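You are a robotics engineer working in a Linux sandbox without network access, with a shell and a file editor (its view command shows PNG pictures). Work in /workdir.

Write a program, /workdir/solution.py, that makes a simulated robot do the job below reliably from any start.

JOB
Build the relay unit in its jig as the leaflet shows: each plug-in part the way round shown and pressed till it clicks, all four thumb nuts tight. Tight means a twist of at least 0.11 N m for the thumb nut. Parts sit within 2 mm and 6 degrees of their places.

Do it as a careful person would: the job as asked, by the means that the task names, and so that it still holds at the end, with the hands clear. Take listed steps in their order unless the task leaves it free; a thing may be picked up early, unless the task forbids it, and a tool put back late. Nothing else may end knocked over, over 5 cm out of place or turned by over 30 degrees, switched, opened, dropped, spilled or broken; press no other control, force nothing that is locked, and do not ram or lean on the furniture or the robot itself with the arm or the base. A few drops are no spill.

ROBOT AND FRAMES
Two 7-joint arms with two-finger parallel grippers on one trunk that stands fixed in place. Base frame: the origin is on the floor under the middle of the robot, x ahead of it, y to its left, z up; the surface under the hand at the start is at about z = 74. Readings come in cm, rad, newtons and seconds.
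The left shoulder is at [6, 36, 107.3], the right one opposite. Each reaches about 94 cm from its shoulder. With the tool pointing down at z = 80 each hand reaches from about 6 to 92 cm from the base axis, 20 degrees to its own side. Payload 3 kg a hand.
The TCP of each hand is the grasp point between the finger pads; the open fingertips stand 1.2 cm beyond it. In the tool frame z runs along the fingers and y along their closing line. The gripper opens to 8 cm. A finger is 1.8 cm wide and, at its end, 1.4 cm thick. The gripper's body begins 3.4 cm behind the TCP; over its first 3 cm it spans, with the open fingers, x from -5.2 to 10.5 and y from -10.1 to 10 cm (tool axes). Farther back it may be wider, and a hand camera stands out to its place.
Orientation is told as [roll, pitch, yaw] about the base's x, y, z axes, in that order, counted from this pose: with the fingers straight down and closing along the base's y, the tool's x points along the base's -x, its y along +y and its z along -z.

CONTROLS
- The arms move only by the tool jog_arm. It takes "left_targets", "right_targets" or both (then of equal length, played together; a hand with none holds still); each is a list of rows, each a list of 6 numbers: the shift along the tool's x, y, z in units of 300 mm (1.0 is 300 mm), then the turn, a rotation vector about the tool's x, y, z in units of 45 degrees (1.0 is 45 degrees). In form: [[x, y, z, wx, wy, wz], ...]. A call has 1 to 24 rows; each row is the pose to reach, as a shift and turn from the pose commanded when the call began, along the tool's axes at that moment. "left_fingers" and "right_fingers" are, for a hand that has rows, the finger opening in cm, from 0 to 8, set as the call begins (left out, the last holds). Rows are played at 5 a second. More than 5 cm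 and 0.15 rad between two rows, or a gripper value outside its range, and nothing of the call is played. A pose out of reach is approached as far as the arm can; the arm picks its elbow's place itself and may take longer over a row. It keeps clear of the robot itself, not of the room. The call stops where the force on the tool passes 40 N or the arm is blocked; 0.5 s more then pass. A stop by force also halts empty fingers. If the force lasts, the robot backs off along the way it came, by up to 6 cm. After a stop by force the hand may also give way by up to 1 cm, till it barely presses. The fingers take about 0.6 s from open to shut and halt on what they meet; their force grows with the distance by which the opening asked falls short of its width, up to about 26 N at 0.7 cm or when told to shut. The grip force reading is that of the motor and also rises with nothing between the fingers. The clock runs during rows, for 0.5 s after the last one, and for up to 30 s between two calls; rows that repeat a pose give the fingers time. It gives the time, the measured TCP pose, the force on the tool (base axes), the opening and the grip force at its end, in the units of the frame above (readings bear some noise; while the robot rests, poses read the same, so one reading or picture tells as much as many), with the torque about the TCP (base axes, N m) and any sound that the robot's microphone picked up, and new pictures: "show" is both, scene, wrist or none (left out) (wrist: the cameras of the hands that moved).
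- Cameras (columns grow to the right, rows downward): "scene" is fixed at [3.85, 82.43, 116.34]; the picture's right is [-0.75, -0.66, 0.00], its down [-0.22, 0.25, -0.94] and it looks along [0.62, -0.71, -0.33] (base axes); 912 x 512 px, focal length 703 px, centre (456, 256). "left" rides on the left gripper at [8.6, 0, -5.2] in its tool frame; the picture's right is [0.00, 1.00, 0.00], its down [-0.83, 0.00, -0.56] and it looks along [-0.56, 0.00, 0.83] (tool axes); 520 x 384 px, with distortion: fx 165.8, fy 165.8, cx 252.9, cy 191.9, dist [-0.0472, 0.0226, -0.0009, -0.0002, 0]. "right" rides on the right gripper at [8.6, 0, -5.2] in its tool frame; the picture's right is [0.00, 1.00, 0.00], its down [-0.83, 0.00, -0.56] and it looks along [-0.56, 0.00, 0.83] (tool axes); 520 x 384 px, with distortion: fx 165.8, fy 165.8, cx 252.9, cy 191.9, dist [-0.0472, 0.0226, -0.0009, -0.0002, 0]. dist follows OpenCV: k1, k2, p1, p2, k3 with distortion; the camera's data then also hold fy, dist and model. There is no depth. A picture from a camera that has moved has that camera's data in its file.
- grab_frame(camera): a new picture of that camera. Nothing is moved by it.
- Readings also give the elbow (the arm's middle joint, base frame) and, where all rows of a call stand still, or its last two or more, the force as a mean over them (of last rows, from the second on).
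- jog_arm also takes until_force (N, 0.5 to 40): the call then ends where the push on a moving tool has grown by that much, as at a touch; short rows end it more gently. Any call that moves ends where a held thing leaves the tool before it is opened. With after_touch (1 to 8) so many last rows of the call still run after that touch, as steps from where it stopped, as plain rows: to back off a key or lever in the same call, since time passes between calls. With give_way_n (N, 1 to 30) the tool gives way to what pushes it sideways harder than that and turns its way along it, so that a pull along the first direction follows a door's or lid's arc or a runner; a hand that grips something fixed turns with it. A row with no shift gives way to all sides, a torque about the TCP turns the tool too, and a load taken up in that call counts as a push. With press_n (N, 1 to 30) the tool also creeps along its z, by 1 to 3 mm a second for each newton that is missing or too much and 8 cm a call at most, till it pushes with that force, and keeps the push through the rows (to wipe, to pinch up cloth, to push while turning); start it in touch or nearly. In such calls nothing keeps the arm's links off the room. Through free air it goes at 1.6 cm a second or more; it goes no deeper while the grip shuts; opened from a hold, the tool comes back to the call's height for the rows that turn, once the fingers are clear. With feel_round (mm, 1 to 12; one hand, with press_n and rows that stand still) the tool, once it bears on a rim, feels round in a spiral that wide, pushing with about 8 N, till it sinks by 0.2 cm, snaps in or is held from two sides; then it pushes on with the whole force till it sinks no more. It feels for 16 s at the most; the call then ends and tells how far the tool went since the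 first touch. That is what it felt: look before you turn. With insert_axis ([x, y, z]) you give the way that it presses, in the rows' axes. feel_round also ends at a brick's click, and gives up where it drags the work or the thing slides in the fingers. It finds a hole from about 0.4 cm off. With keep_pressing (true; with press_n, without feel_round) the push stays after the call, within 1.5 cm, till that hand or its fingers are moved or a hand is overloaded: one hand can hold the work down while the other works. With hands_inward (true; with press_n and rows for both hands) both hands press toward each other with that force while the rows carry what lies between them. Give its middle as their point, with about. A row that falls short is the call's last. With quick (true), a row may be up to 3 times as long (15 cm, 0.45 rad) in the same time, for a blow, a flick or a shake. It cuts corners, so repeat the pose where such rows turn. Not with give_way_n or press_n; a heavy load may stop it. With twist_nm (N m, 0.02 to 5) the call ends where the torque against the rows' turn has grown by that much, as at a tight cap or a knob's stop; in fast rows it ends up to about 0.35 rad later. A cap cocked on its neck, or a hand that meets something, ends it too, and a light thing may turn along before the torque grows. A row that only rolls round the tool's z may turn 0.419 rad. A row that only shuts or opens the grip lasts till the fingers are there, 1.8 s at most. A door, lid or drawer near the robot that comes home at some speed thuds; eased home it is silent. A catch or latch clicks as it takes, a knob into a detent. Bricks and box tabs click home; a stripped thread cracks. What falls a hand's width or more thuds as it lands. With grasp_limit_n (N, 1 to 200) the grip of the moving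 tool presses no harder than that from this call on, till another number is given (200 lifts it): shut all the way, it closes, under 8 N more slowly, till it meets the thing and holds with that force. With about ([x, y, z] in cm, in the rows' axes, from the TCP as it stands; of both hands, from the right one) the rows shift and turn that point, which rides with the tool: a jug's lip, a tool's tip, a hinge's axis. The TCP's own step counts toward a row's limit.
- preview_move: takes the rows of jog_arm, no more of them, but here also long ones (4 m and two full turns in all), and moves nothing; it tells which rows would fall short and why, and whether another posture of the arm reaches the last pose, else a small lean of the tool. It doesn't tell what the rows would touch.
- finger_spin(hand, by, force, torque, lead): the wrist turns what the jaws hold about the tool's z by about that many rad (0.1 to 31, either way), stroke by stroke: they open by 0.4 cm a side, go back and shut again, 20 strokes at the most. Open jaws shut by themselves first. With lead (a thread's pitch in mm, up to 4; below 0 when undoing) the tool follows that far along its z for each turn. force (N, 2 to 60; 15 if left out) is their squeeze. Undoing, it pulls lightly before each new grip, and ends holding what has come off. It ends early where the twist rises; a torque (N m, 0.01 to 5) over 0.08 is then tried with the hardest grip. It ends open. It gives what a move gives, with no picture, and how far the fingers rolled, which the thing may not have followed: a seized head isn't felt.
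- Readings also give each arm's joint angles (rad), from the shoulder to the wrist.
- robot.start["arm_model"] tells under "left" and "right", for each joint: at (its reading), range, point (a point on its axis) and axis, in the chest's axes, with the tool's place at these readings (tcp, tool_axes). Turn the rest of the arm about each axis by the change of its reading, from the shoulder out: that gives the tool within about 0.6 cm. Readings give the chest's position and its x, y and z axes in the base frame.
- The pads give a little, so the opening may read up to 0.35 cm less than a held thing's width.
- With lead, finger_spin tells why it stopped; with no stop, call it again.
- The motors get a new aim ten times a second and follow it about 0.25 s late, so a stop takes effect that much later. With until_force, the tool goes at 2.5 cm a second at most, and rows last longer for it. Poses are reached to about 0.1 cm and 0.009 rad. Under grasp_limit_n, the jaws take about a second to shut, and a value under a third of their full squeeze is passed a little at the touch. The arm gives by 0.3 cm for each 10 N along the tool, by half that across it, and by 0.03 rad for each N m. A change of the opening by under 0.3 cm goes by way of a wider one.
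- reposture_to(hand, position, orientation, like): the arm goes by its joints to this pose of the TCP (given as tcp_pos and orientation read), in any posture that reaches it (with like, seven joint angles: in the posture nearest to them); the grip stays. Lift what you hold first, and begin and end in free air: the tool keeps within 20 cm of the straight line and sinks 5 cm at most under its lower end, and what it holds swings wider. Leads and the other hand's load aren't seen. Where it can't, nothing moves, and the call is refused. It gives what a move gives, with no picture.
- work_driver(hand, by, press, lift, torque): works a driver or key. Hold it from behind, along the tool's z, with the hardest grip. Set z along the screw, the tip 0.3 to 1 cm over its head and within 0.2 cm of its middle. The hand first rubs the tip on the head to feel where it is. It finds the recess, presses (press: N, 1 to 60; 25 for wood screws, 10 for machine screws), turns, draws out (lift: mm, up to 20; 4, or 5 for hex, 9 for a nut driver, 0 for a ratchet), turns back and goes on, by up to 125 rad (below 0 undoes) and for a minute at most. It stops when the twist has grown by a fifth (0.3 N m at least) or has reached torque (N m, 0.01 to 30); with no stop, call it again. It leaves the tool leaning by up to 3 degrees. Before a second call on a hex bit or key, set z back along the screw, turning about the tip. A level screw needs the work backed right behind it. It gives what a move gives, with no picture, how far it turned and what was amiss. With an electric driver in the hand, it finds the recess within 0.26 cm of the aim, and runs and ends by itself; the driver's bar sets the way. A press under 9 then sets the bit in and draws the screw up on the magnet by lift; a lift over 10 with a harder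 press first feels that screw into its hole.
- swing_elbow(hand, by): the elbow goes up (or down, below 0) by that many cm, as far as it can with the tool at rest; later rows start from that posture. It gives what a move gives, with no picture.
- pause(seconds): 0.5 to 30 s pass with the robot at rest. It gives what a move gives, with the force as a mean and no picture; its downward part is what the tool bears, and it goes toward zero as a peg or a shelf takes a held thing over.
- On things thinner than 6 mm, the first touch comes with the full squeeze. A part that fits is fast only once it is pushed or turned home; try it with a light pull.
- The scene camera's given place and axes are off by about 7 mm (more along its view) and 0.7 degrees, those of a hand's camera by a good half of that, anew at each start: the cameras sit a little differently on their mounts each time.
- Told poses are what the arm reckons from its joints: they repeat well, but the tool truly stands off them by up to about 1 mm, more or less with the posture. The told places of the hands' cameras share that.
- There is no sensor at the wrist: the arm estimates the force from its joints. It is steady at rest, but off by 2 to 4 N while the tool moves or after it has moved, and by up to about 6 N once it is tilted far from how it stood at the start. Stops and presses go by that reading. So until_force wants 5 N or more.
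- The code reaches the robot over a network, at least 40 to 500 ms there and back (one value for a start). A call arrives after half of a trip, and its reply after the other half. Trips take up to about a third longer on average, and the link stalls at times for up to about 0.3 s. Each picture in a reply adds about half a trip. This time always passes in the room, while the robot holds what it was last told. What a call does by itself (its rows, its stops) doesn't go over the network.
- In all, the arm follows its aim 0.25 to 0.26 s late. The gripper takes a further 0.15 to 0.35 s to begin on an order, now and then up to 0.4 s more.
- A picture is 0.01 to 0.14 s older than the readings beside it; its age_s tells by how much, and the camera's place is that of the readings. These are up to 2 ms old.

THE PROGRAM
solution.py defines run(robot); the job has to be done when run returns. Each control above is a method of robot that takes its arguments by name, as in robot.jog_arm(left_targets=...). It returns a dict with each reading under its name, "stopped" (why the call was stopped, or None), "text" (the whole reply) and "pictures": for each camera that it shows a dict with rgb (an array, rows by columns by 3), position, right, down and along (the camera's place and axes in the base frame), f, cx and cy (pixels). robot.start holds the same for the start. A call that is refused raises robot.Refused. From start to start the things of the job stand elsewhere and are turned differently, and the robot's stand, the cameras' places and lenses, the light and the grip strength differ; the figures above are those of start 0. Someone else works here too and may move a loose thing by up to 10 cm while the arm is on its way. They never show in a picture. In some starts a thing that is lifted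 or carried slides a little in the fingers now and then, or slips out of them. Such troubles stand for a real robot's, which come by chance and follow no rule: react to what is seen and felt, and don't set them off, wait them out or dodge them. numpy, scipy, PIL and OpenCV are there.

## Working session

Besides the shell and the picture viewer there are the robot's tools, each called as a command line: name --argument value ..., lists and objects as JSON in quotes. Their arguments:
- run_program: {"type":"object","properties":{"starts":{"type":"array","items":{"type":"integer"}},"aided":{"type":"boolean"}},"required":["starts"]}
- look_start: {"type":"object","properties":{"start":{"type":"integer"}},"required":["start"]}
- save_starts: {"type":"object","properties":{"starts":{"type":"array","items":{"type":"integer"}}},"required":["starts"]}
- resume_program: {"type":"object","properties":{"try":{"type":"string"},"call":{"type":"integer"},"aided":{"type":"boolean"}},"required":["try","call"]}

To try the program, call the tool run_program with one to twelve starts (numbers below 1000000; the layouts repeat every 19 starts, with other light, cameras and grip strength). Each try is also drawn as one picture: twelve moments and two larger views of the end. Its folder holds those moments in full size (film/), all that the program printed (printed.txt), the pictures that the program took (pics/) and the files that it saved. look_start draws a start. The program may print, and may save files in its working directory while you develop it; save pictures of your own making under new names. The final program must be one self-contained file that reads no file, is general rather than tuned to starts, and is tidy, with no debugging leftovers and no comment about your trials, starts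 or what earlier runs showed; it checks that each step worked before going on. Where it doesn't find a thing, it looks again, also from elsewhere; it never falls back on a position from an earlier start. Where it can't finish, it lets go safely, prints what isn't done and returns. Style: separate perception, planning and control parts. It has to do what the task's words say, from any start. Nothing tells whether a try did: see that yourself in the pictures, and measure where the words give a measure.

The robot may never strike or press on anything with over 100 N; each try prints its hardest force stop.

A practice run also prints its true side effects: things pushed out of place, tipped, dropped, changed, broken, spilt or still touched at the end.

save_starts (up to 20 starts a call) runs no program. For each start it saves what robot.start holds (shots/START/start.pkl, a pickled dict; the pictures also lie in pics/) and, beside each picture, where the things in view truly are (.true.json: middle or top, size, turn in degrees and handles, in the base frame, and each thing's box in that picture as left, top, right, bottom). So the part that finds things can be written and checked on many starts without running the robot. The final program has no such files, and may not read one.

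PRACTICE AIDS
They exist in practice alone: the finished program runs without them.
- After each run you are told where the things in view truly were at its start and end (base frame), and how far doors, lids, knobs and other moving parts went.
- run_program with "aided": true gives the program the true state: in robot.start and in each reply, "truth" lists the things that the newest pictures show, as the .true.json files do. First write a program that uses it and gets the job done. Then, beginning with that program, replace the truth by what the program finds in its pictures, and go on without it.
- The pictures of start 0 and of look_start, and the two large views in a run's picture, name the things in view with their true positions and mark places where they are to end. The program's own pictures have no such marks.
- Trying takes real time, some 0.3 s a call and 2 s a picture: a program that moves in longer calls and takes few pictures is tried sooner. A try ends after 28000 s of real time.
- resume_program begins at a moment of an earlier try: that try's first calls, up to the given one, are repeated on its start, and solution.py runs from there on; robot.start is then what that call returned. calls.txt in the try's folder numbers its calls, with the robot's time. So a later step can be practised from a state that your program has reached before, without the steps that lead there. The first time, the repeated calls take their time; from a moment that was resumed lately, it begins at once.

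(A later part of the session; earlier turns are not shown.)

```bash
cd /workdir && cat src/a_geometry.py src/b_catalogue.py
```

```text
"""Builds the relay unit in its jig, in the order and the way round that the leaflet shows.

Parts of this file: geometry, catalogue (what the things look like), perception, planning,
control, and the job. Lengths are in cm, poses are 4 x 4 matrices in the robot's base frame.
"""
import contextlib
import functools
import itertools
from dataclasses import dataclass, field, replace

import cv2
import numpy as np
from scipy import ndimage
from scipy.linalg import block_diag
from scipy.spatial.transform import Rotation

# =============================================================================================
# Geometry
# =============================================================================================

X, Y, Z = np.eye(3)


def pose(rotation=np.eye(3), position=(0, 0, 0)):
    result = np.eye(4)
    result[:3, :3] = rotation
    result[:3, 3] = position
    return result


def shift(x=0.0, y=0.0, z=0.0):
    return pose(position=(x, y, z))


def turn(axis, degrees):
    return pose(Rotation.from_rotvec(np.radians(degrees) * np.asarray(axis)).as_matrix())


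def turn_about(point, axis, degrees):
    return shift(*point) @ turn(axis, degrees) @ shift(*-point)


def inverse(frame):
    return pose(frame[:3, :3].T, -frame[:3, 3] @ frame[:3, :3])


def carry(frame, points):
    """Points given in a frame, told in the frame's parent."""
    return np.asarray(points) @ frame[:3, :3].T + frame[:3, 3]


def from_step(step):
    """The pose for a shift and a rotation vector."""
    return pose(Rotation.from_rotvec(step[3:]).as_matrix(), step[:3])


def step_between(start, end):
    """Shift and rotation vector that lead from one pose to another, in the first one's axes."""
    relative = inverse(start) @ end
    return np.r_[relative[:3, 3], Rotation.from_matrix(relative[:3, :3]).as_rotvec()]


def separation(first, second):
    """Distance (cm) and angle (degrees) between two poses."""
    step = step_between(first, second)
    return length(step[:3]), np.degrees(length(step[3:]))


def length(vectors):
    return np.linalg.norm(vectors, axis=-1)


def unit(vectors):
    return vectors / np.maximum(length(vectors), 1e-9)[..., None]


def heading(vector):
    return np.degrees(np.arctan2(vector[1], vector[0]))


def lean(frame):
    """Angle between a frame's z axis and the vertical, in degrees."""
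    return np.degrees(np.arccos(np.clip(frame[2, 2], -1, 1)))


def upward_axis(frame):
    """The direction along one of a frame's own axes that points most nearly up."""
    index = abs(frame[2, :3]).argmax()
    return tuple(np.sign(frame[2, index]) * np.eye(3)[index])


def levelled(frame, pivot=(0, 0, 0)):
    """A frame, tipped about one of its points until its upward axis is vertical."""
    swing, centre = np.cross(frame[:3, :3] @ upward_axis(frame), Z), carry(frame, pivot)
    return turn_about(centre, unit(swing), np.degrees(np.arcsin(length(swing)))) @ frame


def wrapped(degrees):
    return (degrees + 180) % 360 - 180


@dataclass
class Solid:
    """A box, or an upright cylinder that fills it."""
    colour: str
    centre: np.ndarray
    half: np.ndarray
    is_round: bool = False

    def skeleton(self):
        """Points along the solid's edges, corners included."""
        steps = [np.linspace(-half, half, int(min(4 * half, 60)) + 2) for half in self.half]
        if self.is_round:
            angles = spread(np.pi, min(0.8, 0.8 / self.half[0]))
            ring = self.half[0] * np.c_[np.cos(angles), np.sin(angles), 0 * angles]
            return self.centre + np.vstack([ring + z * Z for z in (*steps[2][:-1:3], self.half[2])])
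        ends = [(-half, half) for half in self.half]
        return self.centre + [offset for axis in range(3) for offset in
                              itertools.product(*ends[:axis], steps[axis], *ends[axis + 1:])]


def box(colour, x, y, width, depth, bottom, top):
    return Solid(colour, np.array([x, y, (bottom + top) / 2]),
                 np.array([width, depth, top - bottom]) / 2)


def cylinder(colour, x, y, diameter, bottom, top):
    solid = box(colour, x, y, diameter, diameter, bottom, top)
    solid.is_round = True
    return solid


def spread(half, pitch):
    """Evenly spaced values within +-half that keep off the ends."""
    count = max(1, round(2 * half / pitch))
    return ((np.arange(count) + 0.5) / count * 2 - 1) * half


class Shape:
    """A rigid thing made of solids, with the queries that seeing and planning need."""

    def __init__(self, solids, pitch=0.25):
        self.solids, self.pitch = solids, pitch
        self.colours = [solid.colour for solid in solids]
        self.centres = np.array([solid.centre for solid in solids], np.float32)
        self.halves = np.array([solid.half for solid in solids], np.float32)
        self.is_round = np.array([solid.is_round for solid in solids])
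        self.low = (self.centres - self.halves).min(0).astype(float)
        self.high = (self.centres + self.halves).max(0).astype(float)
        self.middle = (self.low + self.high) / 2
        self.radius = length(self.high - self.low) / 2
        self.corners = np.array(list(itertools.product(*zip(self.low, self.high))))
        self.fixed_edges = np.array([[*point, *tangent, index]
                                     for index, solid in enumerate(solids)
                                     for point, tangent in self._edges_of(solid)])

    def _edges_of(self, solid):
        sides = [(-half, half) if half > 0.03 else (0.0,) for half in solid.half]
        if solid.is_round:
            for angle in spread(np.pi, min(self.pitch / solid.half[0], 0.6)):
                out = np.array([np.cos(angle), np.sin(angle), 0])
                for height in sides[2]:
                    yield solid.centre + solid.half[0] * out + height * Z, np.cross(Z, out)
            return
        for axis in np.flatnonzero(solid.half > 0.16):
            places = list(sides)
            places[axis] = spread(solid.half[axis] - 0.08, self.pitch)
            for offset in itertools.product(*places):
                yield solid.centre + offset, np.eye(3)[axis]

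    def edges(self, eye):
        """Points on the edges and on the cylinders' outlines: place, tangent, solid's index."""
        rows = [self.fixed_edges]
        for index in np.flatnonzero(self.is_round & (self.halves[:, 2] > 0.12)):
            centre, half = self.centres[index], self.halves[index]
            towards = (eye - centre) * [1, 1, 0]
            cosine = half[0] / max(length(towards), 1e-6)
            if cosine < 0.9:
                across = np.cross(Z, unit(towards)) * np.sqrt(1 - cosine ** 2)
                rows.append([[*centre + half[0] * (cosine * unit(towards) + side * across) + z * Z,
                              *Z, index]
                             for side in (-1, 1) for z in spread(half[2], min(self.pitch, 0.3))])
        rows = np.vstack(rows)
        return rows[:, :3], rows[:, 3:6], rows[:, 6].astype(int)

    def normals(self, points, solids):
        """The way that the faces of these solids look at points on them, taking each for a box."""
        offsets = (points - self.centres[solids]) / self.halves[solids]
        return np.sign(offsets) * np.eye(3)[abs(offsets).argmax(1)]

    def cast(self, eye, rays):
        """For each ray: how far it goes (inf on a miss) and the solid that it meets (or -1)."""
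        rays = np.where(abs(rays) < 1e-6, 1e-6, rays).astype(np.float32)
        offsets = (self.centres - eye).astype(np.float32)
        enter, leave = [], []
        for axis in range(3):
            middle = offsets[:, axis] / rays[:, axis, None]
            reach = self.halves[:, axis] / abs(rays[:, axis, None])
            enter.append(middle - reach)
            leave.append(middle + reach)
        if self.is_round.any():
            flat, radius = offsets[self.is_round, :2], self.halves[self.is_round, 0]
            square = (rays[:, :2] ** 2).sum(1)[:, None]
            middle = rays[:, :2] @ flat.T / square
            inside = middle ** 2 - ((flat ** 2).sum(1) - radius ** 2) / square
            reach = np.sign(inside) * np.sqrt(abs(inside))
            enter[0][:, self.is_round], leave[0][:, self.is_round] = middle - reach, middle + reach
        enter = np.maximum(np.maximum(enter[0], enter[1]), enter[2])
        leave = np.minimum(np.minimum(leave[0], leave[1]), leave[2])
        enter[(enter > leave) | (enter < 0)] = np.inf
        distance = enter.min(1)
        return distance, np.where(np.isfinite(distance), enter.argmin(1), -1)


class Bulk:
    """The solids of several placed shapes, for telling how near two such sets come."""

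    def __init__(self, placed, keep=lambda solid: True):
        solids = [(solid, place) for shape, place in placed for solid in shape.solids
                  if solid.half.min() > 0.03 and keep(solid)]
        self.axes = np.float32([place[:3, :3] for _, place in solids])
        self.centres = np.float32([carry(place, solid.centre) for solid, place in solids])
        self.halves = np.float32([solid.half for solid, _ in solids])
        self.is_round = np.array([solid.is_round for solid, _ in solids])
        self.points = np.float32(np.vstack([carry(place, solid.skeleton) for solid, place in solids]))
        self.low, self.high = self.points.min(0), self.points.max(0)

    def distances(self, points, which=slice(None)):
        """Signed distances from the points to the solids, one row for each solid."""
        offsets = abs((np.float32(points) - self.centres[which, None]) @ self.axes[which])
        beyond, is_round = offsets - self.halves[which, None], self.is_round[which]
        beyond[is_round, :, 0] += length(offsets[is_round, :, :2]) - offsets[is_round, :, 0]
        beyond[is_round, :, 1] = -1e3
        x, y, z = np.moveaxis(beyond, 2, 0)
        outside = np.sqrt(np.maximum(x, 0) ** 2 + np.maximum(y, 0) ** 2 + np.maximum(z, 0) ** 2)
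        return outside + np.minimum(np.maximum(np.maximum(x, y), z), 0)

    def gap(self, place, other, enough=3.0):
        """The gap to another bulk when this one is put at place; no more than enough."""
        back, result = inverse(place), enough
        theirs = carry(back, other.points)
        theirs = theirs[((theirs > self.low - enough) & (theirs < self.high + enough)).all(1)]
        if len(theirs):
            result = min(result, self.distances(theirs).min())
        reach = abs(back[:3, :3] @ other.axes) @ other.halves[:, :, None]
        near = (abs(carry(back, other.centres) - (self.low + self.high) / 2)
                < reach[:, :, 0] + (self.high - self.low) / 2 + max(result, 0)).all(1)
        if near.any() and result > 0:
            result = min(result, other.distances(carry(place, self.points), near).min())
        return float(result)


# =============================================================================================
# Catalogue. Each thing's frame has the axes of the leaflet's view from above: x to the right,
# y to the back. The origin lies under a small part's foot, and on the top face of a plate.
# =============================================================================================

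STUDS = [(-7.1, 4.6), (7.1, 4.6), (-7.8, -4.6), (7.8, -4.6)]
STUD_HEIGHT, COLLAR_HEIGHT, BASE_HEIGHT = 6.0, 0.8, 1.2
BOARD_THICKNESS, COVER_THICKNESS, SPACER_HEIGHT = 0.16, 0.3, 4.0
SIDES = (-1, 1)

JIG = Shape([
    box('black', 0, 0, 20.92, 14.92, -BASE_HEIGHT + 0.04, -0.45),
    box('white', 0, 0, 17.92, 11.93, -0.45, 0),
    *(cylinder('brass', x, y, 1.12, 0, COLLAR_HEIGHT) for x, y in STUDS),
    cylinder('brass', 0, 0, 1.0, 0, COLLAR_HEIGHT),
    *(cylinder('grey', x, y, 0.48, COLLAR_HEIGHT, STUD_HEIGHT) for x, y in STUDS),
    *(box('white', 8.26 * a, 6.53 * b, 3.44, 0.9, -0.45, 0.25) for a in SIDES for b in SIDES),
    *(box('white', 9.53 * a, 5.05 * b, 0.9, 2.06, -0.45, 0.25) for a in SIDES for b in SIDES),
], pitch=0.5)

BOARD = Shape([
    box('green', 0, 0, 17, 11, -BOARD_THICKNESS, 0),
    box('blue', 0, -0.4, 2.36, 2.36, 0, 2.8),
    box('black', 0, -4.35, 1.18, 0.78, 0, 0.12),
    *(cylinder('brass', x, y, 0.98, 0, 0.01) for x, y in STUDS),
    *(cylinder('any', x, y, 0.55, 0, 0.02) for x, y in STUDS),
    *(box('black', x, 3.1, 1.44, 2.86, 0, 0.66) for x in (-4.5, -1.5, 1.5, 4.5)),
    *(box('green', x, -4.4, 3.24, 1.44, 0, 0.66) for x in (-3.2, 3.2)),
    box('yellow', -6.4, -0.8, 1.02, 2.84, 0, 1.05),
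    box('red', -3.7, -0.8, 1.02, 2.84, 0, 1.05),
    box('purple', 3.6, -0.8, 1.08, 3.44, 0, 1.03),
    box('white', 6.6, -0.8, 1.65, 2.8, 0, 1.0),
], pitch=0.35)

COVER = Shape([
    box('any', 0, 0, 17.96, 11.96, -COVER_THICKNESS + 0.03, 0),
    box('dark', 0, 0, 4.3, 1.12, 0, 1.78),
    box('yellow', 0, -4.75, 6.0, 1.36, 0, 0.02),
    *(cylinder('hole', x, y, 0.66, 0, 0.02) for x, y in STUDS),
], pitch=0.35)

RELAY = Shape([box('orange', 0, 0, 1.25, 2.86, 0.62, 2.88), box('dark', 0, 0, 0.98, 2.46, 0, 0.62),
               box('white', 0, 0.95, 0.8, 0.68, 2.88, 2.98)])
RED_FUSE, YELLOW_FUSE = (Shape([
    box(colour, 0, 0, 0.85, 2.85, 0.62, 2.66), box('grey', 0, 0, 0.6, 2.36, 0, 0.62),
    *(box('grey', 0, side, 0.26, 0.4, 2.66, 2.69) for side in SIDES)]) for colour in ('red', 'yellow'))
CARD = Shape([box('purple', -0.275, 0, 0.12, 3.38, 0.6, 3.48), box('purple', 0.06, 0, 0.55, 3.38, 0.6, 1.09),
              box('grey', 0.055, 0, 0.54, 2.77, 1.09, 3.17), box('dark', 0, 0, 0.54, 2.96, 0, 0.6)])
CONVERTER = Shape([box('black', 0, 0, 1.55, 2.65, 0.62, 2.56), box('black', 0, 0, 1.25, 2.26, 0, 0.62),
                   cylinder('white', 0, 0.7, 0.71, 2.57, 2.6), box('dark', 0, 0, 1.55, 2.65, 2.56, 2.57)])
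PLUG = Shape([box('green', 0, 0, 3.15, 1.45, 0.62, 2.37), box('dark', 0, 0, 2.86, 1.06, 0, 0.62),
              *(cylinder('mark', x, 0.22, 0.28, 2.37, 2.41) for x in spread(1.5, 0.5))])
SPACER = Shape([cylinder('white', 0, 0, 1.19, 0, SPACER_HEIGHT),
                cylinder('dark', 0, 0, 0.53, -0.01, SPACER_HEIGHT + 0.01)])
NUT = Shape([cylinder('brass', 0, 0, 1.96, 0.38, 1.28), cylinder('brass', 0, 0, 1.2, 0, 0.38),
             cylinder('dark', 0, 0, 0.49, -0.01, 1.29)])


@dataclass(eq=False)
class Kind:
    """A sort of part.

    Seats are where its origin belongs, told from the top of the base; entry is how far above a
    seat it meets its socket or stud. Telltales are the solids whose colours give it away, and the
    handle is what the fingers may grip. A half turn about any of the symmetries changes nothing.
    """
    name: str
    shape: Shape
    seats: list
    entry: float
    clicks: bool = True
    symmetries: tuple = ()
    telltales: tuple = (0,)
    handle: Solid = None

    def __post_init__(self):
        self.handle = self.handle or self.shape.solids[0]
        self.is_plate, self.is_round = self.shape.radius > 5, self.handle.is_round


BOARD_TOP = COLLAR_HEIGHT + BOARD_THICKNESS
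SOCKET_FLOOR = BOARD_TOP + 0.35
COVER_TOP = BOARD_TOP + SPACER_HEIGHT + COVER_THICKNESS
MAIN_BOARD = Kind('main board', BOARD, [(0, 0, BOARD_TOP)], STUD_HEIGHT - COLLAR_HEIGHT, clicks=False,
                  telltales=(1,), handle=BOARD.solids[1])
GUARD_COVER = Kind('guard cover', COVER, [(0, 0, COVER_TOP)], STUD_HEIGHT - COVER_TOP + COVER_THICKNESS,
                   clicks=False, telltales=(2, 1), handle=COVER.solids[1])
THUMB_NUT = Kind('thumb nut', NUT, [(*stud, COVER_TOP) for stud in STUDS], STUD_HEIGHT - COVER_TOP,
                 clicks=False, symmetries=(2,))
BUILD_ORDER = [
    MAIN_BOARD,
    Kind('relay', RELAY, [(x, 3.1, SOCKET_FLOOR) for x in (-4.5, -1.5, 1.5, 4.5)], 0.31),
    Kind('yellow fuse', YELLOW_FUSE, [(-6.4, -0.8, SOCKET_FLOOR)], 0.7, symmetries=(2,)),
    Kind('red fuse', RED_FUSE, [(-3.7, -0.8, SOCKET_FLOOR)], 0.7, symmetries=(2,)),
    Kind('power converter', CONVERTER, [(6.6, -0.8, SOCKET_FLOOR)], 0.65, telltales=(0, 2)),
    Kind('logic card', CARD, [(3.6, -0.8, SOCKET_FLOOR)], 0.68, handle=box('any', 0, 0, 0.7, 3.3, 1.09, 3.17)),
    Kind('terminal plug', PLUG, [(x, -4.4, SOCKET_FLOOR) for x in (-3.2, 3.2)], 0.31),
    Kind('spacer', SPACER, [(*stud, BOARD_TOP) for stud in STUDS], STUD_HEIGHT - BOARD_TOP, clicks=False,
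         symmetries=(0, 1, 2)),
    GUARD_COVER,
    THUMB_NUT,
]

# What is fixed to the bench around the jig, told from the point of the bench top under the jig.
BENCH_FRONT, BENCH_BACK, BENCH_LEFT, BENCH_RIGHT = -39.0, 38.0, -56.0, 62.0
MAT_LEFT, MAT_RIGHT = -41.0, 55.0
TRAY_HEIGHT = 0.5
BENCH_TOP = Shape([box('any', 0, -1.5, 240, 80, -3, 0)], pitch=50)
WALL = Shape([box('any', 0, 43.5, 240, 10, 0, 120)], pitch=50)
TRAYS = Shape([
    box('dark', -26, -4.5, 19, 17, -1, TRAY_HEIGHT), box('dark', 26, -8, 19, 10, -1, TRAY_HEIGHT),
    *(cylinder('grey', x, -5.5, 0.35, TRAY_HEIGHT, 1.8) for x in (18.8, 23.6, 28.4, 33.2)),
    *(box('black', x, y, 1, 12, 0, 1) for x, y in ((-31, 13.5), (-21, 13.5), (21, 6.5), (31, 6.5))),
    box('black', -26, 13.5, 9, 2, 0, 0.2), box('black', 26, 6.5, 9, 2, 0, 0.2),
    *(box('grey', 11.6 * side, 0, 2.2, 2.3, -1, 0.22) for side in SIDES),
    *(cylinder('grey', 11.7 * side, 0, 0.9, 0.22, 0.45) for side in SIDES)], pitch=0.8)
POCKETS = [*((x, 6, 1.75, 3.15) for x in (-7.2, -2.4, 2.4, 7.2)), (-7.2, 0, 1.35, 3.15), (-2.4, 0, 1.35, 3.15),
           (2.4, 0, 1.35, 3.75), (7.2, 0, 1.95, 3.05), (-4, -6, 3.55, 1.75), (4, -6, 3.55, 1.75)]
POCKET_RIMS = Shape([
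    box('dark', x + a * (width - 0.3) / 2, y + b * (depth - 0.3) / 2, 0.3 if a else width, 0.3 if b else depth,
        TRAY_HEIGHT, 0.93)
    for x, y, width, depth in POCKETS for a, b in ((1, 0), (-1, 0), (0, 1), (0, -1))], pitch=50)
NEIGHBOUR = Shape([box('motley', -68.3, -5.2, 40, 15.2, 0, 1.2), box('motley', -73, -4, 38, 16, 0, 5.5),
                   box('motley', -68.6, 12, 40, 13, 0, 1.5)], pitch=50)
LEAFLET, LEAFLET_TILT = Shape([box('white', 0, 0, 42.0, 0.02, 0, 30.0)], pitch=1), turn(X, -28)
LEAFLET_BULK = [(Shape([box('motley', 0, 0.25, 42.6, 0.7, -0.4, 30.3)], pitch=50), LEAFLET_TILT),
                (Shape([box('motley', 0, 7.5, 42.4, 15, 0, 0.3), box('motley', 0, 11.5, 22, 8, 0, 13)], pitch=50),
                 shift())]
FURNITURE = [(BENCH_TOP, shift()), (WALL, shift()), (TRAYS, shift()), (POCKET_RIMS, shift(-26, -4.5)),
             (NEIGHBOUR, shift()), *((shape, shift(-70.8, 18.4) @ place) for shape, place in LEAFLET_BULK)]

# The hand, in the tool frame.
DOWN = pose(np.diag([-1.0, 1.0, -1.0]))
HAND_CAMERA = turn(Y, -34.2) @ turn(Z, 90)
HAND_CAMERA[:3, 3] = 8.63, 0, -5.2
PALM = Shape([box('any', 0, 0, 4.0, 20.4, -6.0, -3.45), box('any', 0, 0, 5.4, 20.8, -12.8, -6.0),
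              box('any', -3.9, 0, 2.7, 3.4, -8.5, -4.7), box('any', 0, 0, 7.6, 19, -15.5, -11.2),
              cylinder('any', 0, 0, 9.2, -27, -11.0)], pitch=50)
HAND_BODY = [
    (PALM, shift()),
    (Shape([box('any', 0, 0, 2.7, 2.7, -2.9, -0.3)], pitch=50), HAND_CAMERA),
    (Shape([box('any', 3, 0, 7, 1.2, -0.6, 0.6)], pitch=50), shift(3, 0, -9.7) @ turn(Y, -24))]


@functools.lru_cache
def fingers(opening, margin=0.0):
    tiers = ((1.8, 1.36, -1.1, 1.2 + margin), (2.0, 2.0, -2.0, -1.1), (2.1, 2.65, -3.6, -2.0))
    return Shape([box('any', 0, side * (opening + thick + margin) / 2, wide + 2 * margin,
                      thick + margin, low, high)
                  for side in SIDES for wide, thick, low, high in tiers], pitch=50)
```

```bash
cd /workdir && cat src/f_planning.py
```

```text
# =============================================================================================
# Planning
# =============================================================================================

UPPER_ARM, FOREARM, FOREARM_BEND = 32.66, 39.28, np.radians(12.1)
WRIST_OFFSET, TOOL_LENGTH = 8.8, 20.7
HAND_BULK = Bulk(HAND_BODY)


@functools.lru_cache
def finger_bulk(opening):
    return Bulk([(fingers(opening), shift())])


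@dataclass
class Posture:
    """An arm with its elbow up. The roll is the last joint's angle from its middle, in degrees,
    and sideways is the sine of the tool's lean out of the arm's plane."""
    elbow: np.ndarray
    wrist: np.ndarray
    stretch: float
    wrist_bend: float
    roll: float
    lean: float
    sideways: float

    def is_feasible(self, in_passing=False):
        nearest = 26 + 20 * ramp(self.sideways, 0.35, 0.75) - 6 * in_passing
        return (nearest < self.stretch < 71.4 + 0.2 * in_passing and abs(self.roll) < 152 + 6 * in_passing
                and -12 - 10 * in_passing < self.wrist_bend < 165)

    @property
    def is_easy(self):
        """Whether the wrist keeps well away from the robot, from its stops, and from flipping over."""
        is_tame = self.lean < 22 or self.stretch > 60 or self.wrist_bend > 20 and self.sideways < 0.55
        return is_tame and abs(self.roll) < 145 and self.stretch < 70 and self.is_feasible()

    @property
    def strain(self):
        return float(ramp(self.stretch, 66, 71.4) + ramp(self.wrist_bend, 20, -12)
                     + ramp(abs(self.roll), 100, 160) + 5 * self.sideways ** 2 * ramp(self.stretch, 66, 40))


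class Reach:
    """What one arm can reach."""

    def __init__(self, side, readings):
        model = readings['arm_model'][side]
        self.side, self.sign = side, 1 if side == 'left' else -1
        self.shoulder = np.array(readings['chest position']) + model['point'][0]
        self.middle_yaw = self.sign * np.degrees(np.mean(model['range'][6]))

    def posture(self, tool):
        axis = tool[:3, 2]
        flange = tool[:3, 3] - TOOL_LENGTH * axis
        outwards = unit((flange - self.shoulder) * [1, 1, 0])
        forearm = unit(outwards - Z)
        for _ in range(8):
            ahead = forearm + 0.35 * ramp(forearm @ axis, 0.7, 0.95) * unit(outwards + Z)
            back = -unit(ahead - (ahead @ axis) * axis)
            span = flange + WRIST_OFFSET * back - self.shoulder
            stretch, outwards = length(span), unit(span * [1, 1, 0])
            cosine = (FOREARM ** 2 + stretch ** 2 - UPPER_ARM ** 2) / (2 * FOREARM * stretch)
            slope = np.arcsin(span[2] / stretch) - np.arccos(np.clip(cosine, -1, 1))
            forearm = outwards * np.cos(slope - FOREARM_BEND) + Z * np.sin(slope - FOREARM_BEND)
        wrist = self.shoulder + span
        yaw = np.degrees(np.arctan2(back @ tool[:3, 1], back @ tool[:3, 0]))
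        return Posture(wrist - FOREARM * (outwards * np.cos(slope) + Z * np.sin(slope)), wrist, stretch,
                       np.degrees(np.arctan2(-forearm @ back, forearm @ axis)),
                       wrapped(yaw - self.middle_yaw), lean(tool @ DOWN), abs(np.cross(outwards, axis)[2]))

    def coordinates(self, tool):
        """Position, tilt and yaw of the tool, the yaw counted the way that the wrist can go."""
        swing = np.cross(-Z, tool[:3, 2])
        tilt = unit(swing) * np.arctan2(length(swing), -tool[2, 2])
        yaw = heading(Rotation.from_rotvec(-tilt).apply(-tool[:3, 0]))
        posture = self.posture(tool)
        expected = heading(posture.wrist - self.shoulder) + self.middle_yaw + posture.roll
        return np.r_[tool[:3, 3], tilt[:2], np.radians(expected + wrapped(yaw - expected))]


def from_coordinates(values):
    return from_step(np.r_[values[:5], 0]) @ turn(Z, np.degrees(values[5])) @ DOWN


def along_path(corners, stride, angle):
    """Coordinates at even steps along straight legs; the first corner is left out."""
    steps = []
    for start, end in zip(corners, corners[1:]):
        count = int(np.ceil(max(length((end - start)[:3]) / stride, length((end - start)[3:]) / angle)))
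        steps += [start + (end - start) * (k + 1) / count for k in range(count)]
    return steps


class Clearance:
    """Tells how much room an arm has among given obstacles."""

    def __init__(self, reach, obstacles):
        self.reach, self.bulk = reach, Bulk(obstacles)

    def of_fingers(self, tool, opening, enough=2.0):
        return finger_bulk(round(opening, 1)).gap(tool, self.bulk, enough)

    def of_arm(self, tool, enough=3.0, in_passing=False):
        """The least gap of the hand's body and the forearm; negative where out of reach."""
        posture = self.reach.posture(tool)
        if not posture.is_feasible(in_passing):
            return -1.0
        links = np.linspace(posture.wrist, posture.elbow, 8)
        return HAND_BULK.gap(tool, self.bulk, min(enough, self.bulk.distances(links).min() - 8))

    def of_all(self, tool, opening, load=None, in_passing=False):
        gap = min(self.of_arm(tool, 2.0, in_passing), self.of_fingers(tool, opening))
        return gap if load is None else min(gap, load.gap(tool, self.bulk, 2.0))

    def routes(self, start, goal, opening, load=None, least_height=0.0):
        """The corners of free ways between two tool poses, the lowest first."""
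        first, last = self.reach.coordinates(start), self.reach.coordinates(goal)
        tight = [self.of_all(tool, opening, load, True) - 0.15 for tool in (start, goal)]

        @functools.lru_cache(None)
        def is_free(one, other):
            for values in along_path([np.array(one), np.array(other)], 1.5, 0.15):
                needed = min(1.3, *(min(gap, 0.5) + 0.25 * length((values - end)[:2]) + 2 * length((values - end)[3:])
                                    for gap, end in zip(tight, (first, last))))
                if self.of_all(from_coordinates(values), opening, load, True) < needed:
                    return False
            return True

        def drawn_in(values, distance, height):
            towards = unit((self.reach.shoulder - values[:3]) * [1, 1, 0])
            far = ramp(length((self.reach.shoulder - values[:3])[:2]), 40, 62)
            return np.r_[values[:2] + distance * far * towards[:2], height, values[3:]]

        for rise, distance, upright in sorted(
                itertools.product((0, 2, 4, 7, 11, 17), (0, 6, 14, 24), (False, True)),
                key=lambda way: way[0] + 0.6 * way[1] + 5 * way[2]):
            height = max(first[2], last[2], least_height) + rise
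            ends = [[drawn_in(end, 0, min(height, end[2] + 4) if distance else height),
                     drawn_in(end, distance, height)] for end in (first, last)]
            middle = (ends[0][1] + ends[1][1]) / 2 * [1, 1, 1, not upright, not upright, 1]
            corners = [first, *ends[0], middle, *ends[1][::-1], last]
            if all(is_free(tuple(one), tuple(other)) for one, other in zip(corners, corners[1:])):
                yield corners

    def viewpoints(self, target, distance, yaw, pitch, opening=8.0):
        """Free tool poses that aim the hand's camera at a point, nearest to the wish first."""
        choices = itertools.product(range(-180, 180, 20), (0, -15, 15, -30, 30, -45), (0, 3, 7, 12))
        for swing, tip, farther in sorted(choices, key=lambda c: abs(c[0]) / 12 + abs(c[1]) / 8 + c[2]):
            tool = turn(Z, yaw + swing) @ turn(Y, pitch + tip) @ DOWN
            tool[:3, 3] = target - carry(tool @ HAND_CAMERA, (distance + farther) * Z)
            if abs(pitch + tip) <= 35 and self.of_all(tool, opening) >= 1.5:
                yield tool
```

```bash
cd /workdir && cat src/g_grips.py
```

```text
FINGERTIP, RELEASE_SLACK = 1.2, 0.4
FINE_DEPTHS = tuple(np.linspace(1.5, 0.2, 27))
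MOST_MISHAPS = 3
NOWHERE = np.inf, None, None
PAD_POINTS = np.array([(x, 0, 0.33 + z) for x in spread(0.8, 0.2) for z in spread(0.87, 0.1)])


@dataclass(eq=False)
class Grip:
    """A way to hold a part: the tool's pose in the part's frame, and how deep the fingers reach."""
    tool: np.ndarray
    width: float
    depth: float
    cost: float
    is_square: bool = True


@dataclass
class Transfer:
    """A plan to take a part to its seat or, with no seat, to a spot where it is easier to grip."""
    side: str
    part: Part
    grip: Grip
    goal: np.ndarray
    cost: float
    seat: tuple = None


def grip_yaws(kind):
    return range(0, 360, 15 if kind.is_round else 90)


@functools.lru_cache(None)
def grips(kind, yaw, pitch, depths=(1.5, 1.2, 0.9, 0.75, 0.6, 0.4)):
    """The ways to hold a part's handle from one direction, the firmest first."""
    if kind.is_round and yaw:
        return [replace(grip, tool=turn(Z, yaw) @ grip.tool) for grip in grips(kind, 0, pitch, depths)]
    half = kind.handle.half[[1, 0, 2] if yaw % 180 == 90 else [0, 1, 2]]
    handle, facing, result = shift(*kind.handle.centre) @ turn(Z, yaw), turn(Y, pitch) @ DOWN, []
    surface = (half / np.maximum(abs(facing[:3, 2]), 1e-6)).min()
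    for depth, aside in itertools.product(depths, (0, -0.4, 0.4, -0.8, 0.8, -1.2, 1.2)):
        local = facing @ shift(aside, 0, depth - surface - FINGERTIP)
        pad = abs(carry(local, PAD_POINTS))
        contact = np.mean((pad < half).all(1) * (4 * (pad[:, 0] < 0.2) if kind.is_round else 1))
        off_axis = aside and (kind.is_plate or kind.is_round and abs(np.cos(np.radians(pitch))) > 0.8)
        if contact > 0.06 and depth <= 2 * surface + 0.01 and not off_axis:
            result.append(Grip(handle @ local, 2 * half[1], depth, 0.8 / contact + abs(aside)))
    if kind.is_plate:
        plate = Bulk([(Shape([solid for solid in kind.shape.solids if solid is not kind.handle], 50), shift())])
        result = [grip for grip in result if finger_bulk(round(grip.width + 1.4, 1)).gap(grip.tool, plate) > 0.18]
    return sorted(result, key=lambda grip: grip.cost)


def rough_grips(part, reach):
    """Grips of any sort, also askew or off centre, that can fetch a part from a tight or far place."""
    kind, cell = part.kind, 0.2
    body = Bulk([(Shape([kind.handle], 50) if kind.is_plate else kind.shape, shift())])
    points = np.array(list(itertools.product(*(np.linspace(low, high, int((high - low) / 0.14) + 2)
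                                               for low, high in zip(body.low, body.high)))))
    points = carry(part.pose, points[body.distances(points).min(0) < 0.01])
    square = heading(min(part.pose[:3, 2::-1].T, key=lambda axis: round(abs(axis[2]), 1)))
    for yaw, pitch in itertools.product(range(0, 360, 15), range(-56, 57, 8)):
        frame = shift(*points.mean(0)) @ turn(Z, square + yaw) @ turn(Y, pitch) @ DOWN
        local = carry(inverse(frame), points)
        places = itertools.product((1.5, 1.1, 0.8, 0.55), (0, -0.6, 0.6, -1.2, 1.2, -1.8, 1.8))
        for depth, aside in places if reach.posture(frame @ shift(z=-2)).is_feasible() else ():
            tip = local[:, 2].min() + depth
            band = local[(abs(local[:, 0] - aside) < 0.95) & (local[:, 2] < tip)]
            contact = len(np.unique(np.floor(band[:, ::2] / cell) @ (1, 100))) * cell ** 2 / 3.5
            for sweep in () if contact < 0.18 else (0,) if aside else (0, -1, 1, -2, 2):
                low, high = band[:, 1].min(), band[:, 1].max()
                tool = frame @ shift(aside, (low + high) / 2 + sweep, tip - FINGERTIP)
                cost = 0.8 / contact + abs(aside) + 2 * abs(sweep) + abs(pitch) / 15 + abs(wrapped(4 * yaw)) / 40
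                if high - low + 2 * abs(sweep) < 7.5:
                    yield Grip(inverse(part.pose) @ tool, high - low + 2 * abs(sweep), depth, cost, False)


def clears_level(tool, opening, level):
    """Whether the whole hand stays above a level."""
    return ((HAND_BULK.points @ tool[2, :3]).min() + tool[2, 3] > level + 0.4
            and (finger_bulk(round(opening, 1)).points @ tool[2, :3]).min() + tool[2, 3] > level + 0.12)


def on_level(kind, place):
    """The pose, turned like place, in which a part touches the level z = 0 over the origin."""
    rotation = pose(place[:3, :3])
    x, y, _ = carry(rotation, kind.shape.middle)
    return shift(-x, -y, -Bulk([(kind.shape, rotation)]).low[2]) @ rotation


@functools.lru_cache(None)
def turning_grips(kind, upwards):
    """The grips that can turn a part that lies with this axis upwards a quarter towards upright.

    The hand leans one way to take the part and the other way to set it down. Each grip comes with
    the part's pose at the set-down; a nut, too flat for the whole quarter, tips the rest by itself.
    """
    on_head, result = upwards[2] < 0, []
    yaws = [yaw for yaw in grip_yaws(kind) if abs(turn(Z, yaw)[:3, 1] @ upwards) < 0.1 and yaw % 30 == 0]
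    for yaw, sign in itertools.product(yaws, SIDES):
        def tilted(degrees):
            return on_level(kind, turn(Y, -sign * (degrees + 90 * on_head)) @ turn(Z, -yaw))

        lying, options = tilted(90), []
        for short, pitch in itertools.product((0, 8, 16) if kind is THUMB_NUT else (0,), range(33, 58, 3)):
            rest = tilted(short)
            workable = (grip for grip in grips(kind, yaw, sign * (pitch + 90 * on_head), FINE_DEPTHS)
                        if all(clears_level(place @ grip.tool, grip.width, 0) for place in (lying, rest)))
            options += [(replace(grip, cost=grip.cost + short / 8 + abs(pitch - 45) / 20), rest)
                        for grip in itertools.islice(workable, int(lying[2, :3] @ upwards > 0.9))]
        result += sorted(options, key=lambda option: option[0].cost)[:3]
    return result


def remembering(function):
    """Keeps a function's results for the poses, its first argument, that it has been asked about."""
    results = {}

    def remembered(place, *more):
        key = (*place.round(3).ravel(), *more)
        if key not in results:
            results[key] = function(place, *more)
        return results[key]
    return remembered


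class GripJudge:
    """Tells how awkward poses of one hand are among the things; inf where it lacks room or reach."""

    def __init__(self, reach, scene, *without):
        self.reach, self.scene, self.clearance = reach, scene, Clearance(reach, scene.things(*without))

    def arm_cost(self, tool, slack=0.0):
        room = np.inf
        for each in (tool, tool @ shift(z=-3.5), shift(z=4) @ tool):
            room = min(room, self.clearance.of_arm(each, 1.2))
            if room < 0.25 - slack:
                return np.inf
        near = 2 + lean(tool @ DOWN) / 5, 25
        mishaps = sum(weight for side, place, weight in self.scene.mishaps
                      if side == self.reach.side and np.less(separation(place, tool), near).all())
        strain = 2 * ramp(room, 1.2, 0.25) + self.reach.posture(tool).strain
        return strain + 3 * mishaps if mishaps < MOST_MISHAPS else np.inf

    def finger_room(self, tool, opening):
        if clears_level(tool, opening, self.scene.bench[2, 3] - 0.25) and self.reach.posture(tool).is_feasible():
            return min(self.clearance.of_fingers(tool @ shift(z=-back), opening, 0.6) for back in (0, 1.5))
        return -1.0

    def opening_for(self, tool, width):
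        """The widest handy opening with which to come down round a part."""
        enough = min(self.finger_room(tool, width + 0.5) - 0.03, 0.25)
        slack = next((each for each in (1.4, 0.9) if self.finger_room(tool, width + each) > enough), 0.5)
        return min(width + slack, 8.0)

    def pick_cost(self, tool, width, slack=0.0):
        room = self.finger_room(tool, width + 0.5)
        cost = self.arm_cost(tool, slack) + ramp(room, 0.35, 0.1) if room > 0.1 - slack else np.inf
        return cost + ramp(self.opening_for(tool, width) - width, 1.4, 0.5) if np.isfinite(cost) else cost

    def put_cost(self, tool, width, slack=0.0):
        room = self.finger_room(tool, width + RELEASE_SLACK)
        return self.arm_cost(tool, slack) + ramp(room, 0.4, 0.1) if room > 0.08 - slack else np.inf


class TransferPlanner:
    """Works out how to take one part, and bring it to a seat or set it down somewhere else."""

    def __init__(self, reaches, scene, part, ignore=()):
        self.scene, self.part, self.kind = scene, part, part.kind
        self.judges = [GripJudge(reach, scene, part, *ignore) for reach in reaches]
        self.seat_cost, self.onward_cost = remembering(self.seat_cost), remembering(self.onward_cost)

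    def cheapest(self, choices, destination, limit, patience=6):
        """The best of each arm's first workable choices; each is a grip and more to find its destination."""
        best = None
        for judge in self.judges:
            workable, far_side = 0, ramp(-judge.reach.sign * self.part.middle[1], -10, 30)
            for grip, *more in sorted(choices(judge), key=lambda choice: choice[0].cost):
                if grip.cost + far_side >= limit or workable >= (patience if best else 5 * patience):
                    break
                cost = grip.cost + far_side + judge.pick_cost(self.part.pose @ grip.tool, grip.width)
                workable += np.isfinite(cost)
                extra, goal, seat = destination(judge, grip, *more) if cost < limit else NOWHERE
                if cost + extra < limit and self.has_way(judge, grip, goal):
                    best = Transfer(judge.reach.side, self.part, grip, goal, cost + extra, seat)
                    limit = best.cost - 0.05
        return best

    def has_way(self, judge, grip, goal):
        """Whether the arm can carry the part to its goal; this is only in doubt where the hand leans."""
        ends = [shift(z=3) @ place @ grip.tool for place in (self.part.pose, goal)]
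        load = Bulk([(self.kind.shape, inverse(grip.tool))])
        return (self.kind.is_plate or lean(ends[1] @ DOWN) < 25
                or any(judge.clearance.routes(*ends, grip.width, load, ends[1][2, 3] + 4)))

    def seat_grips(self):
        most_lean = 0 if self.kind is THUMB_NUT else 40 if self.kind.is_plate else 20
        return sorted((replace(grip, cost=grip.cost + abs(pitch) / 5)
                       for pitch in range(-most_lean, most_lean + 1, 10) for yaw in grip_yaws(self.kind)
                       for grip in grips(self.kind, yaw, pitch) if grip.cost < 2.6), key=lambda grip: grip.cost)

    def seat_cost(self, tool, judge, width):
        passed = ([tool @ turn(Z, roll) for roll in (-60, 60)] if self.kind is THUMB_NUT
                  else [shift(z=self.kind.entry) @ tool])
        cost = judge.put_cost(tool, width)
        return cost + sum(map(judge.arm_cost, passed)) / 2 if np.isfinite(cost) else cost

    def best_seat(self, judge, grip):
        spins = range(0, 360, 15 if self.kind.is_round else 180 if self.kind.symmetries else 360)
        goals = [(self.scene.jig @ shift(*seat) @ turn(Z, spin), seat)
                 for seat in self.scene.open_seats(self.kind) for spin in spins]
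        return min(((self.seat_cost(goal @ grip.tool, judge, grip.width), goal, seat) for goal, seat in goals),
                   key=lambda option: option[0])

    def seating_holds(self):
        """For each arm and each heading of the hand, the best grip with which it gets the part into a seat."""
        holds = {}
        for grip, judge in itertools.product(self.seat_grips, self.judges):
            key = judge, round(heading(grip.tool[:3, 1])) % 360
            if key[1] % 90 == 0 and key not in holds and np.isfinite(self.best_seat(judge, grip)[0]):
                holds[key] = judge, grip
        return list(holds.values())

    def turning_holds(self, judge, place):
        return [(grip, rest) for grip, rest in turning_grips(self.kind, upward_axis(place))
                if judge.reach.posture(place @ grip.tool).is_easy]

    def onward_cost(self, place):
        """How awkward it is to take the part from a pose for the next step towards its seat."""
        holds = self.seating_holds if lean(place) < 45 else [
            (judge, grip) for judge in self.judges for grip, _ in self.turning_holds(judge, place)]
        holds = sorted(holds, key=lambda hold: hold[0].reach.posture(place @ hold[1].tool).strain)
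        costs = (judge.pick_cost(place @ grip.tool, grip.width) for judge, grip in holds)
        return next(filter(np.isfinite, costs), np.inf)

    def free_spots(self):
        """Points on the bench in front of the jig that have room for the part, and how unhandy each is."""
        radius = self.kind.shape.radius
        places = np.array([(x, y, 0) for x in range(-39, 43, 3) for y in range(-31, -11, 3)], float)
        places = places[places[:, 1] - radius > BENCH_FRONT]
        spots = carry(self.scene.bench, places)
        room = Bulk(self.scene.things(self.part)[1:]).distances(spots + 0.3 * Z).min(0) - radius
        costs = length(places - (0, -19, 0)) / 12 + np.maximum(3 - room, 0)
        return [(spots[k], costs[k] - costs.min()) for k in np.argsort(costs) if room[k] > 0.3]

    def set_down(self, judge, grip, rest, for_good=False):
        """A free pose on the bench for the part, turned like rest but for its heading, and what it costs.

        Unless it is left there for good, the next step towards its seat must be possible from there.
        """
        rest, best, tried = turn(Z, -heading((rest @ grip.tool)[:3, 1])) @ rest, NOWHERE, 0
        for (spot, cost), yaw in itertools.product(self.free_spots, range(0, 360, 30)):
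            if cost > best[0] - 0.2 or tried > (250 if best is NOWHERE else 25):
                break
            goal = shift(*spot) @ turn(Z, yaw) @ rest
            posture = judge.reach.posture(goal @ grip.tool)
            if posture.is_easy and cost + posture.strain < best[0] - 0.2:
                cost += 0 if for_good else self.onward_cost(
                    shift(*spot) @ on_level(self.kind, usual_twin(self.kind, levelled(goal))))
                tried += np.isfinite(cost)
                cost += judge.put_cost(goal @ grip.tool, grip.width) if cost < best[0] else 0
                best = (cost, goal, None) if cost < best[0] else best
        return best

    def to_seat(self, limit):
        """The best transfer straight to an open seat, if one costs less than the limit."""
        choices = [(grip,) for grip in self.seat_grips if lean(self.part.pose) < 50]
        return self.cheapest(lambda judge: choices, self.best_seat, limit, 40)

    def to_upright(self, limit, for_good=False):
        """The best transfer that stands the part upright in the open; one on its head is laid on its side."""
        kind, place = self.kind, self.part.pose

        def choices(judge):
            if upward_axis(place)[2] < 1:
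                yield from self.turning_holds(judge, place)
            for yaw, pitch in itertools.product(grip_yaws(kind), range(-54, 55, 6)) if lean(place) < 60 else ():
                facing = place @ turn(Z, yaw) @ turn(Y, pitch)
                cost = (lean(facing) + abs(pitch)) / 30 + 6 * abs(facing[2, 1])
                yield from ((replace(grip, cost=grip.cost + cost), upright) for grip in grips(kind, yaw, pitch)
                            if lean(facing) < 62 and clears_level(upright @ grip.tool, grip.width, 0))

        upright = on_level(kind, shift())
        return self.cheapest(choices, functools.partial(self.set_down, for_good=for_good), limit)

    def to_open(self, limit, for_good=False):
        """The best transfer that lays the part in the open, on the side that it lies on."""
        rest = on_level(self.kind, levelled(self.part.pose))

        def choices(judge):
            return [(grip, rest) for grip in rough_grips(self.part, judge.reach)
                    if clears_level(rest @ grip.tool, grip.width, 0)]

        return self.cheapest(choices, functools.partial(self.set_down, for_good=for_good), limit)


ONWARD = TransferPlanner.to_seat, TransferPlanner.to_upright, TransferPlanner.to_open
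ASIDE = [functools.partial(method, for_good=True) for method in ONWARD[1:]]


def in_the_way(scene, part, place):
    """The loose parts that a part would meet between a pose and 6 cm above it."""
    bulk = Bulk([(part.kind.shape, shift())])
    return [other for other in scene.loose() if other is not part and length(other.middle - place[:3, 3]) < 24
            and any(bulk.gap(shift(z=rise) @ place, Bulk([other.placed]), 0.5) < -0.03
                    for rise in np.arange(0.5, 6, 0.35))]


def plan_transfer(scene, reaches, parts):
    """The next move towards fitting one of these loose parts, or None. It may move another part aside."""
    def first_possible(movers, methods, ignore=()):
        planners = [TransferPlanner(reaches, scene, part, ignore) for part in movers]
        for method in methods:
            best = None
            for planner in planners:
                if method not in ONWARD[1:] or planner.seating_holds:
                    best = method(planner, best.cost if best else np.inf) or best
            if best:
                return best
        return None

    transfer = first_possible(parts, ONWARD)
    if transfer:
        blocking = [other for place in (transfer.part.pose, transfer.goal)
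                    for other in in_the_way(scene, transfer.part, place)]
        return first_possible(blocking, ASIDE) or transfer
    if not parts:
        return None
    places = [*(part.middle for part in parts), *carry(scene.jig, scene.open_seats(parts[0].kind))]
    near = {other: Bulk([other.placed]).distances(places).min() for other in scene.loose()}
    blocking = [other for other in sorted(near, key=near.get, reverse=True) if near[other] < 13]
    if not first_possible(parts, ONWARD, blocking):
        return None
    for other in list(blocking):
        if first_possible(parts, ONWARD, [each for each in blocking if each is not other]):
            blocking.remove(other)
    return first_possible(blocking, ASIDE)
```

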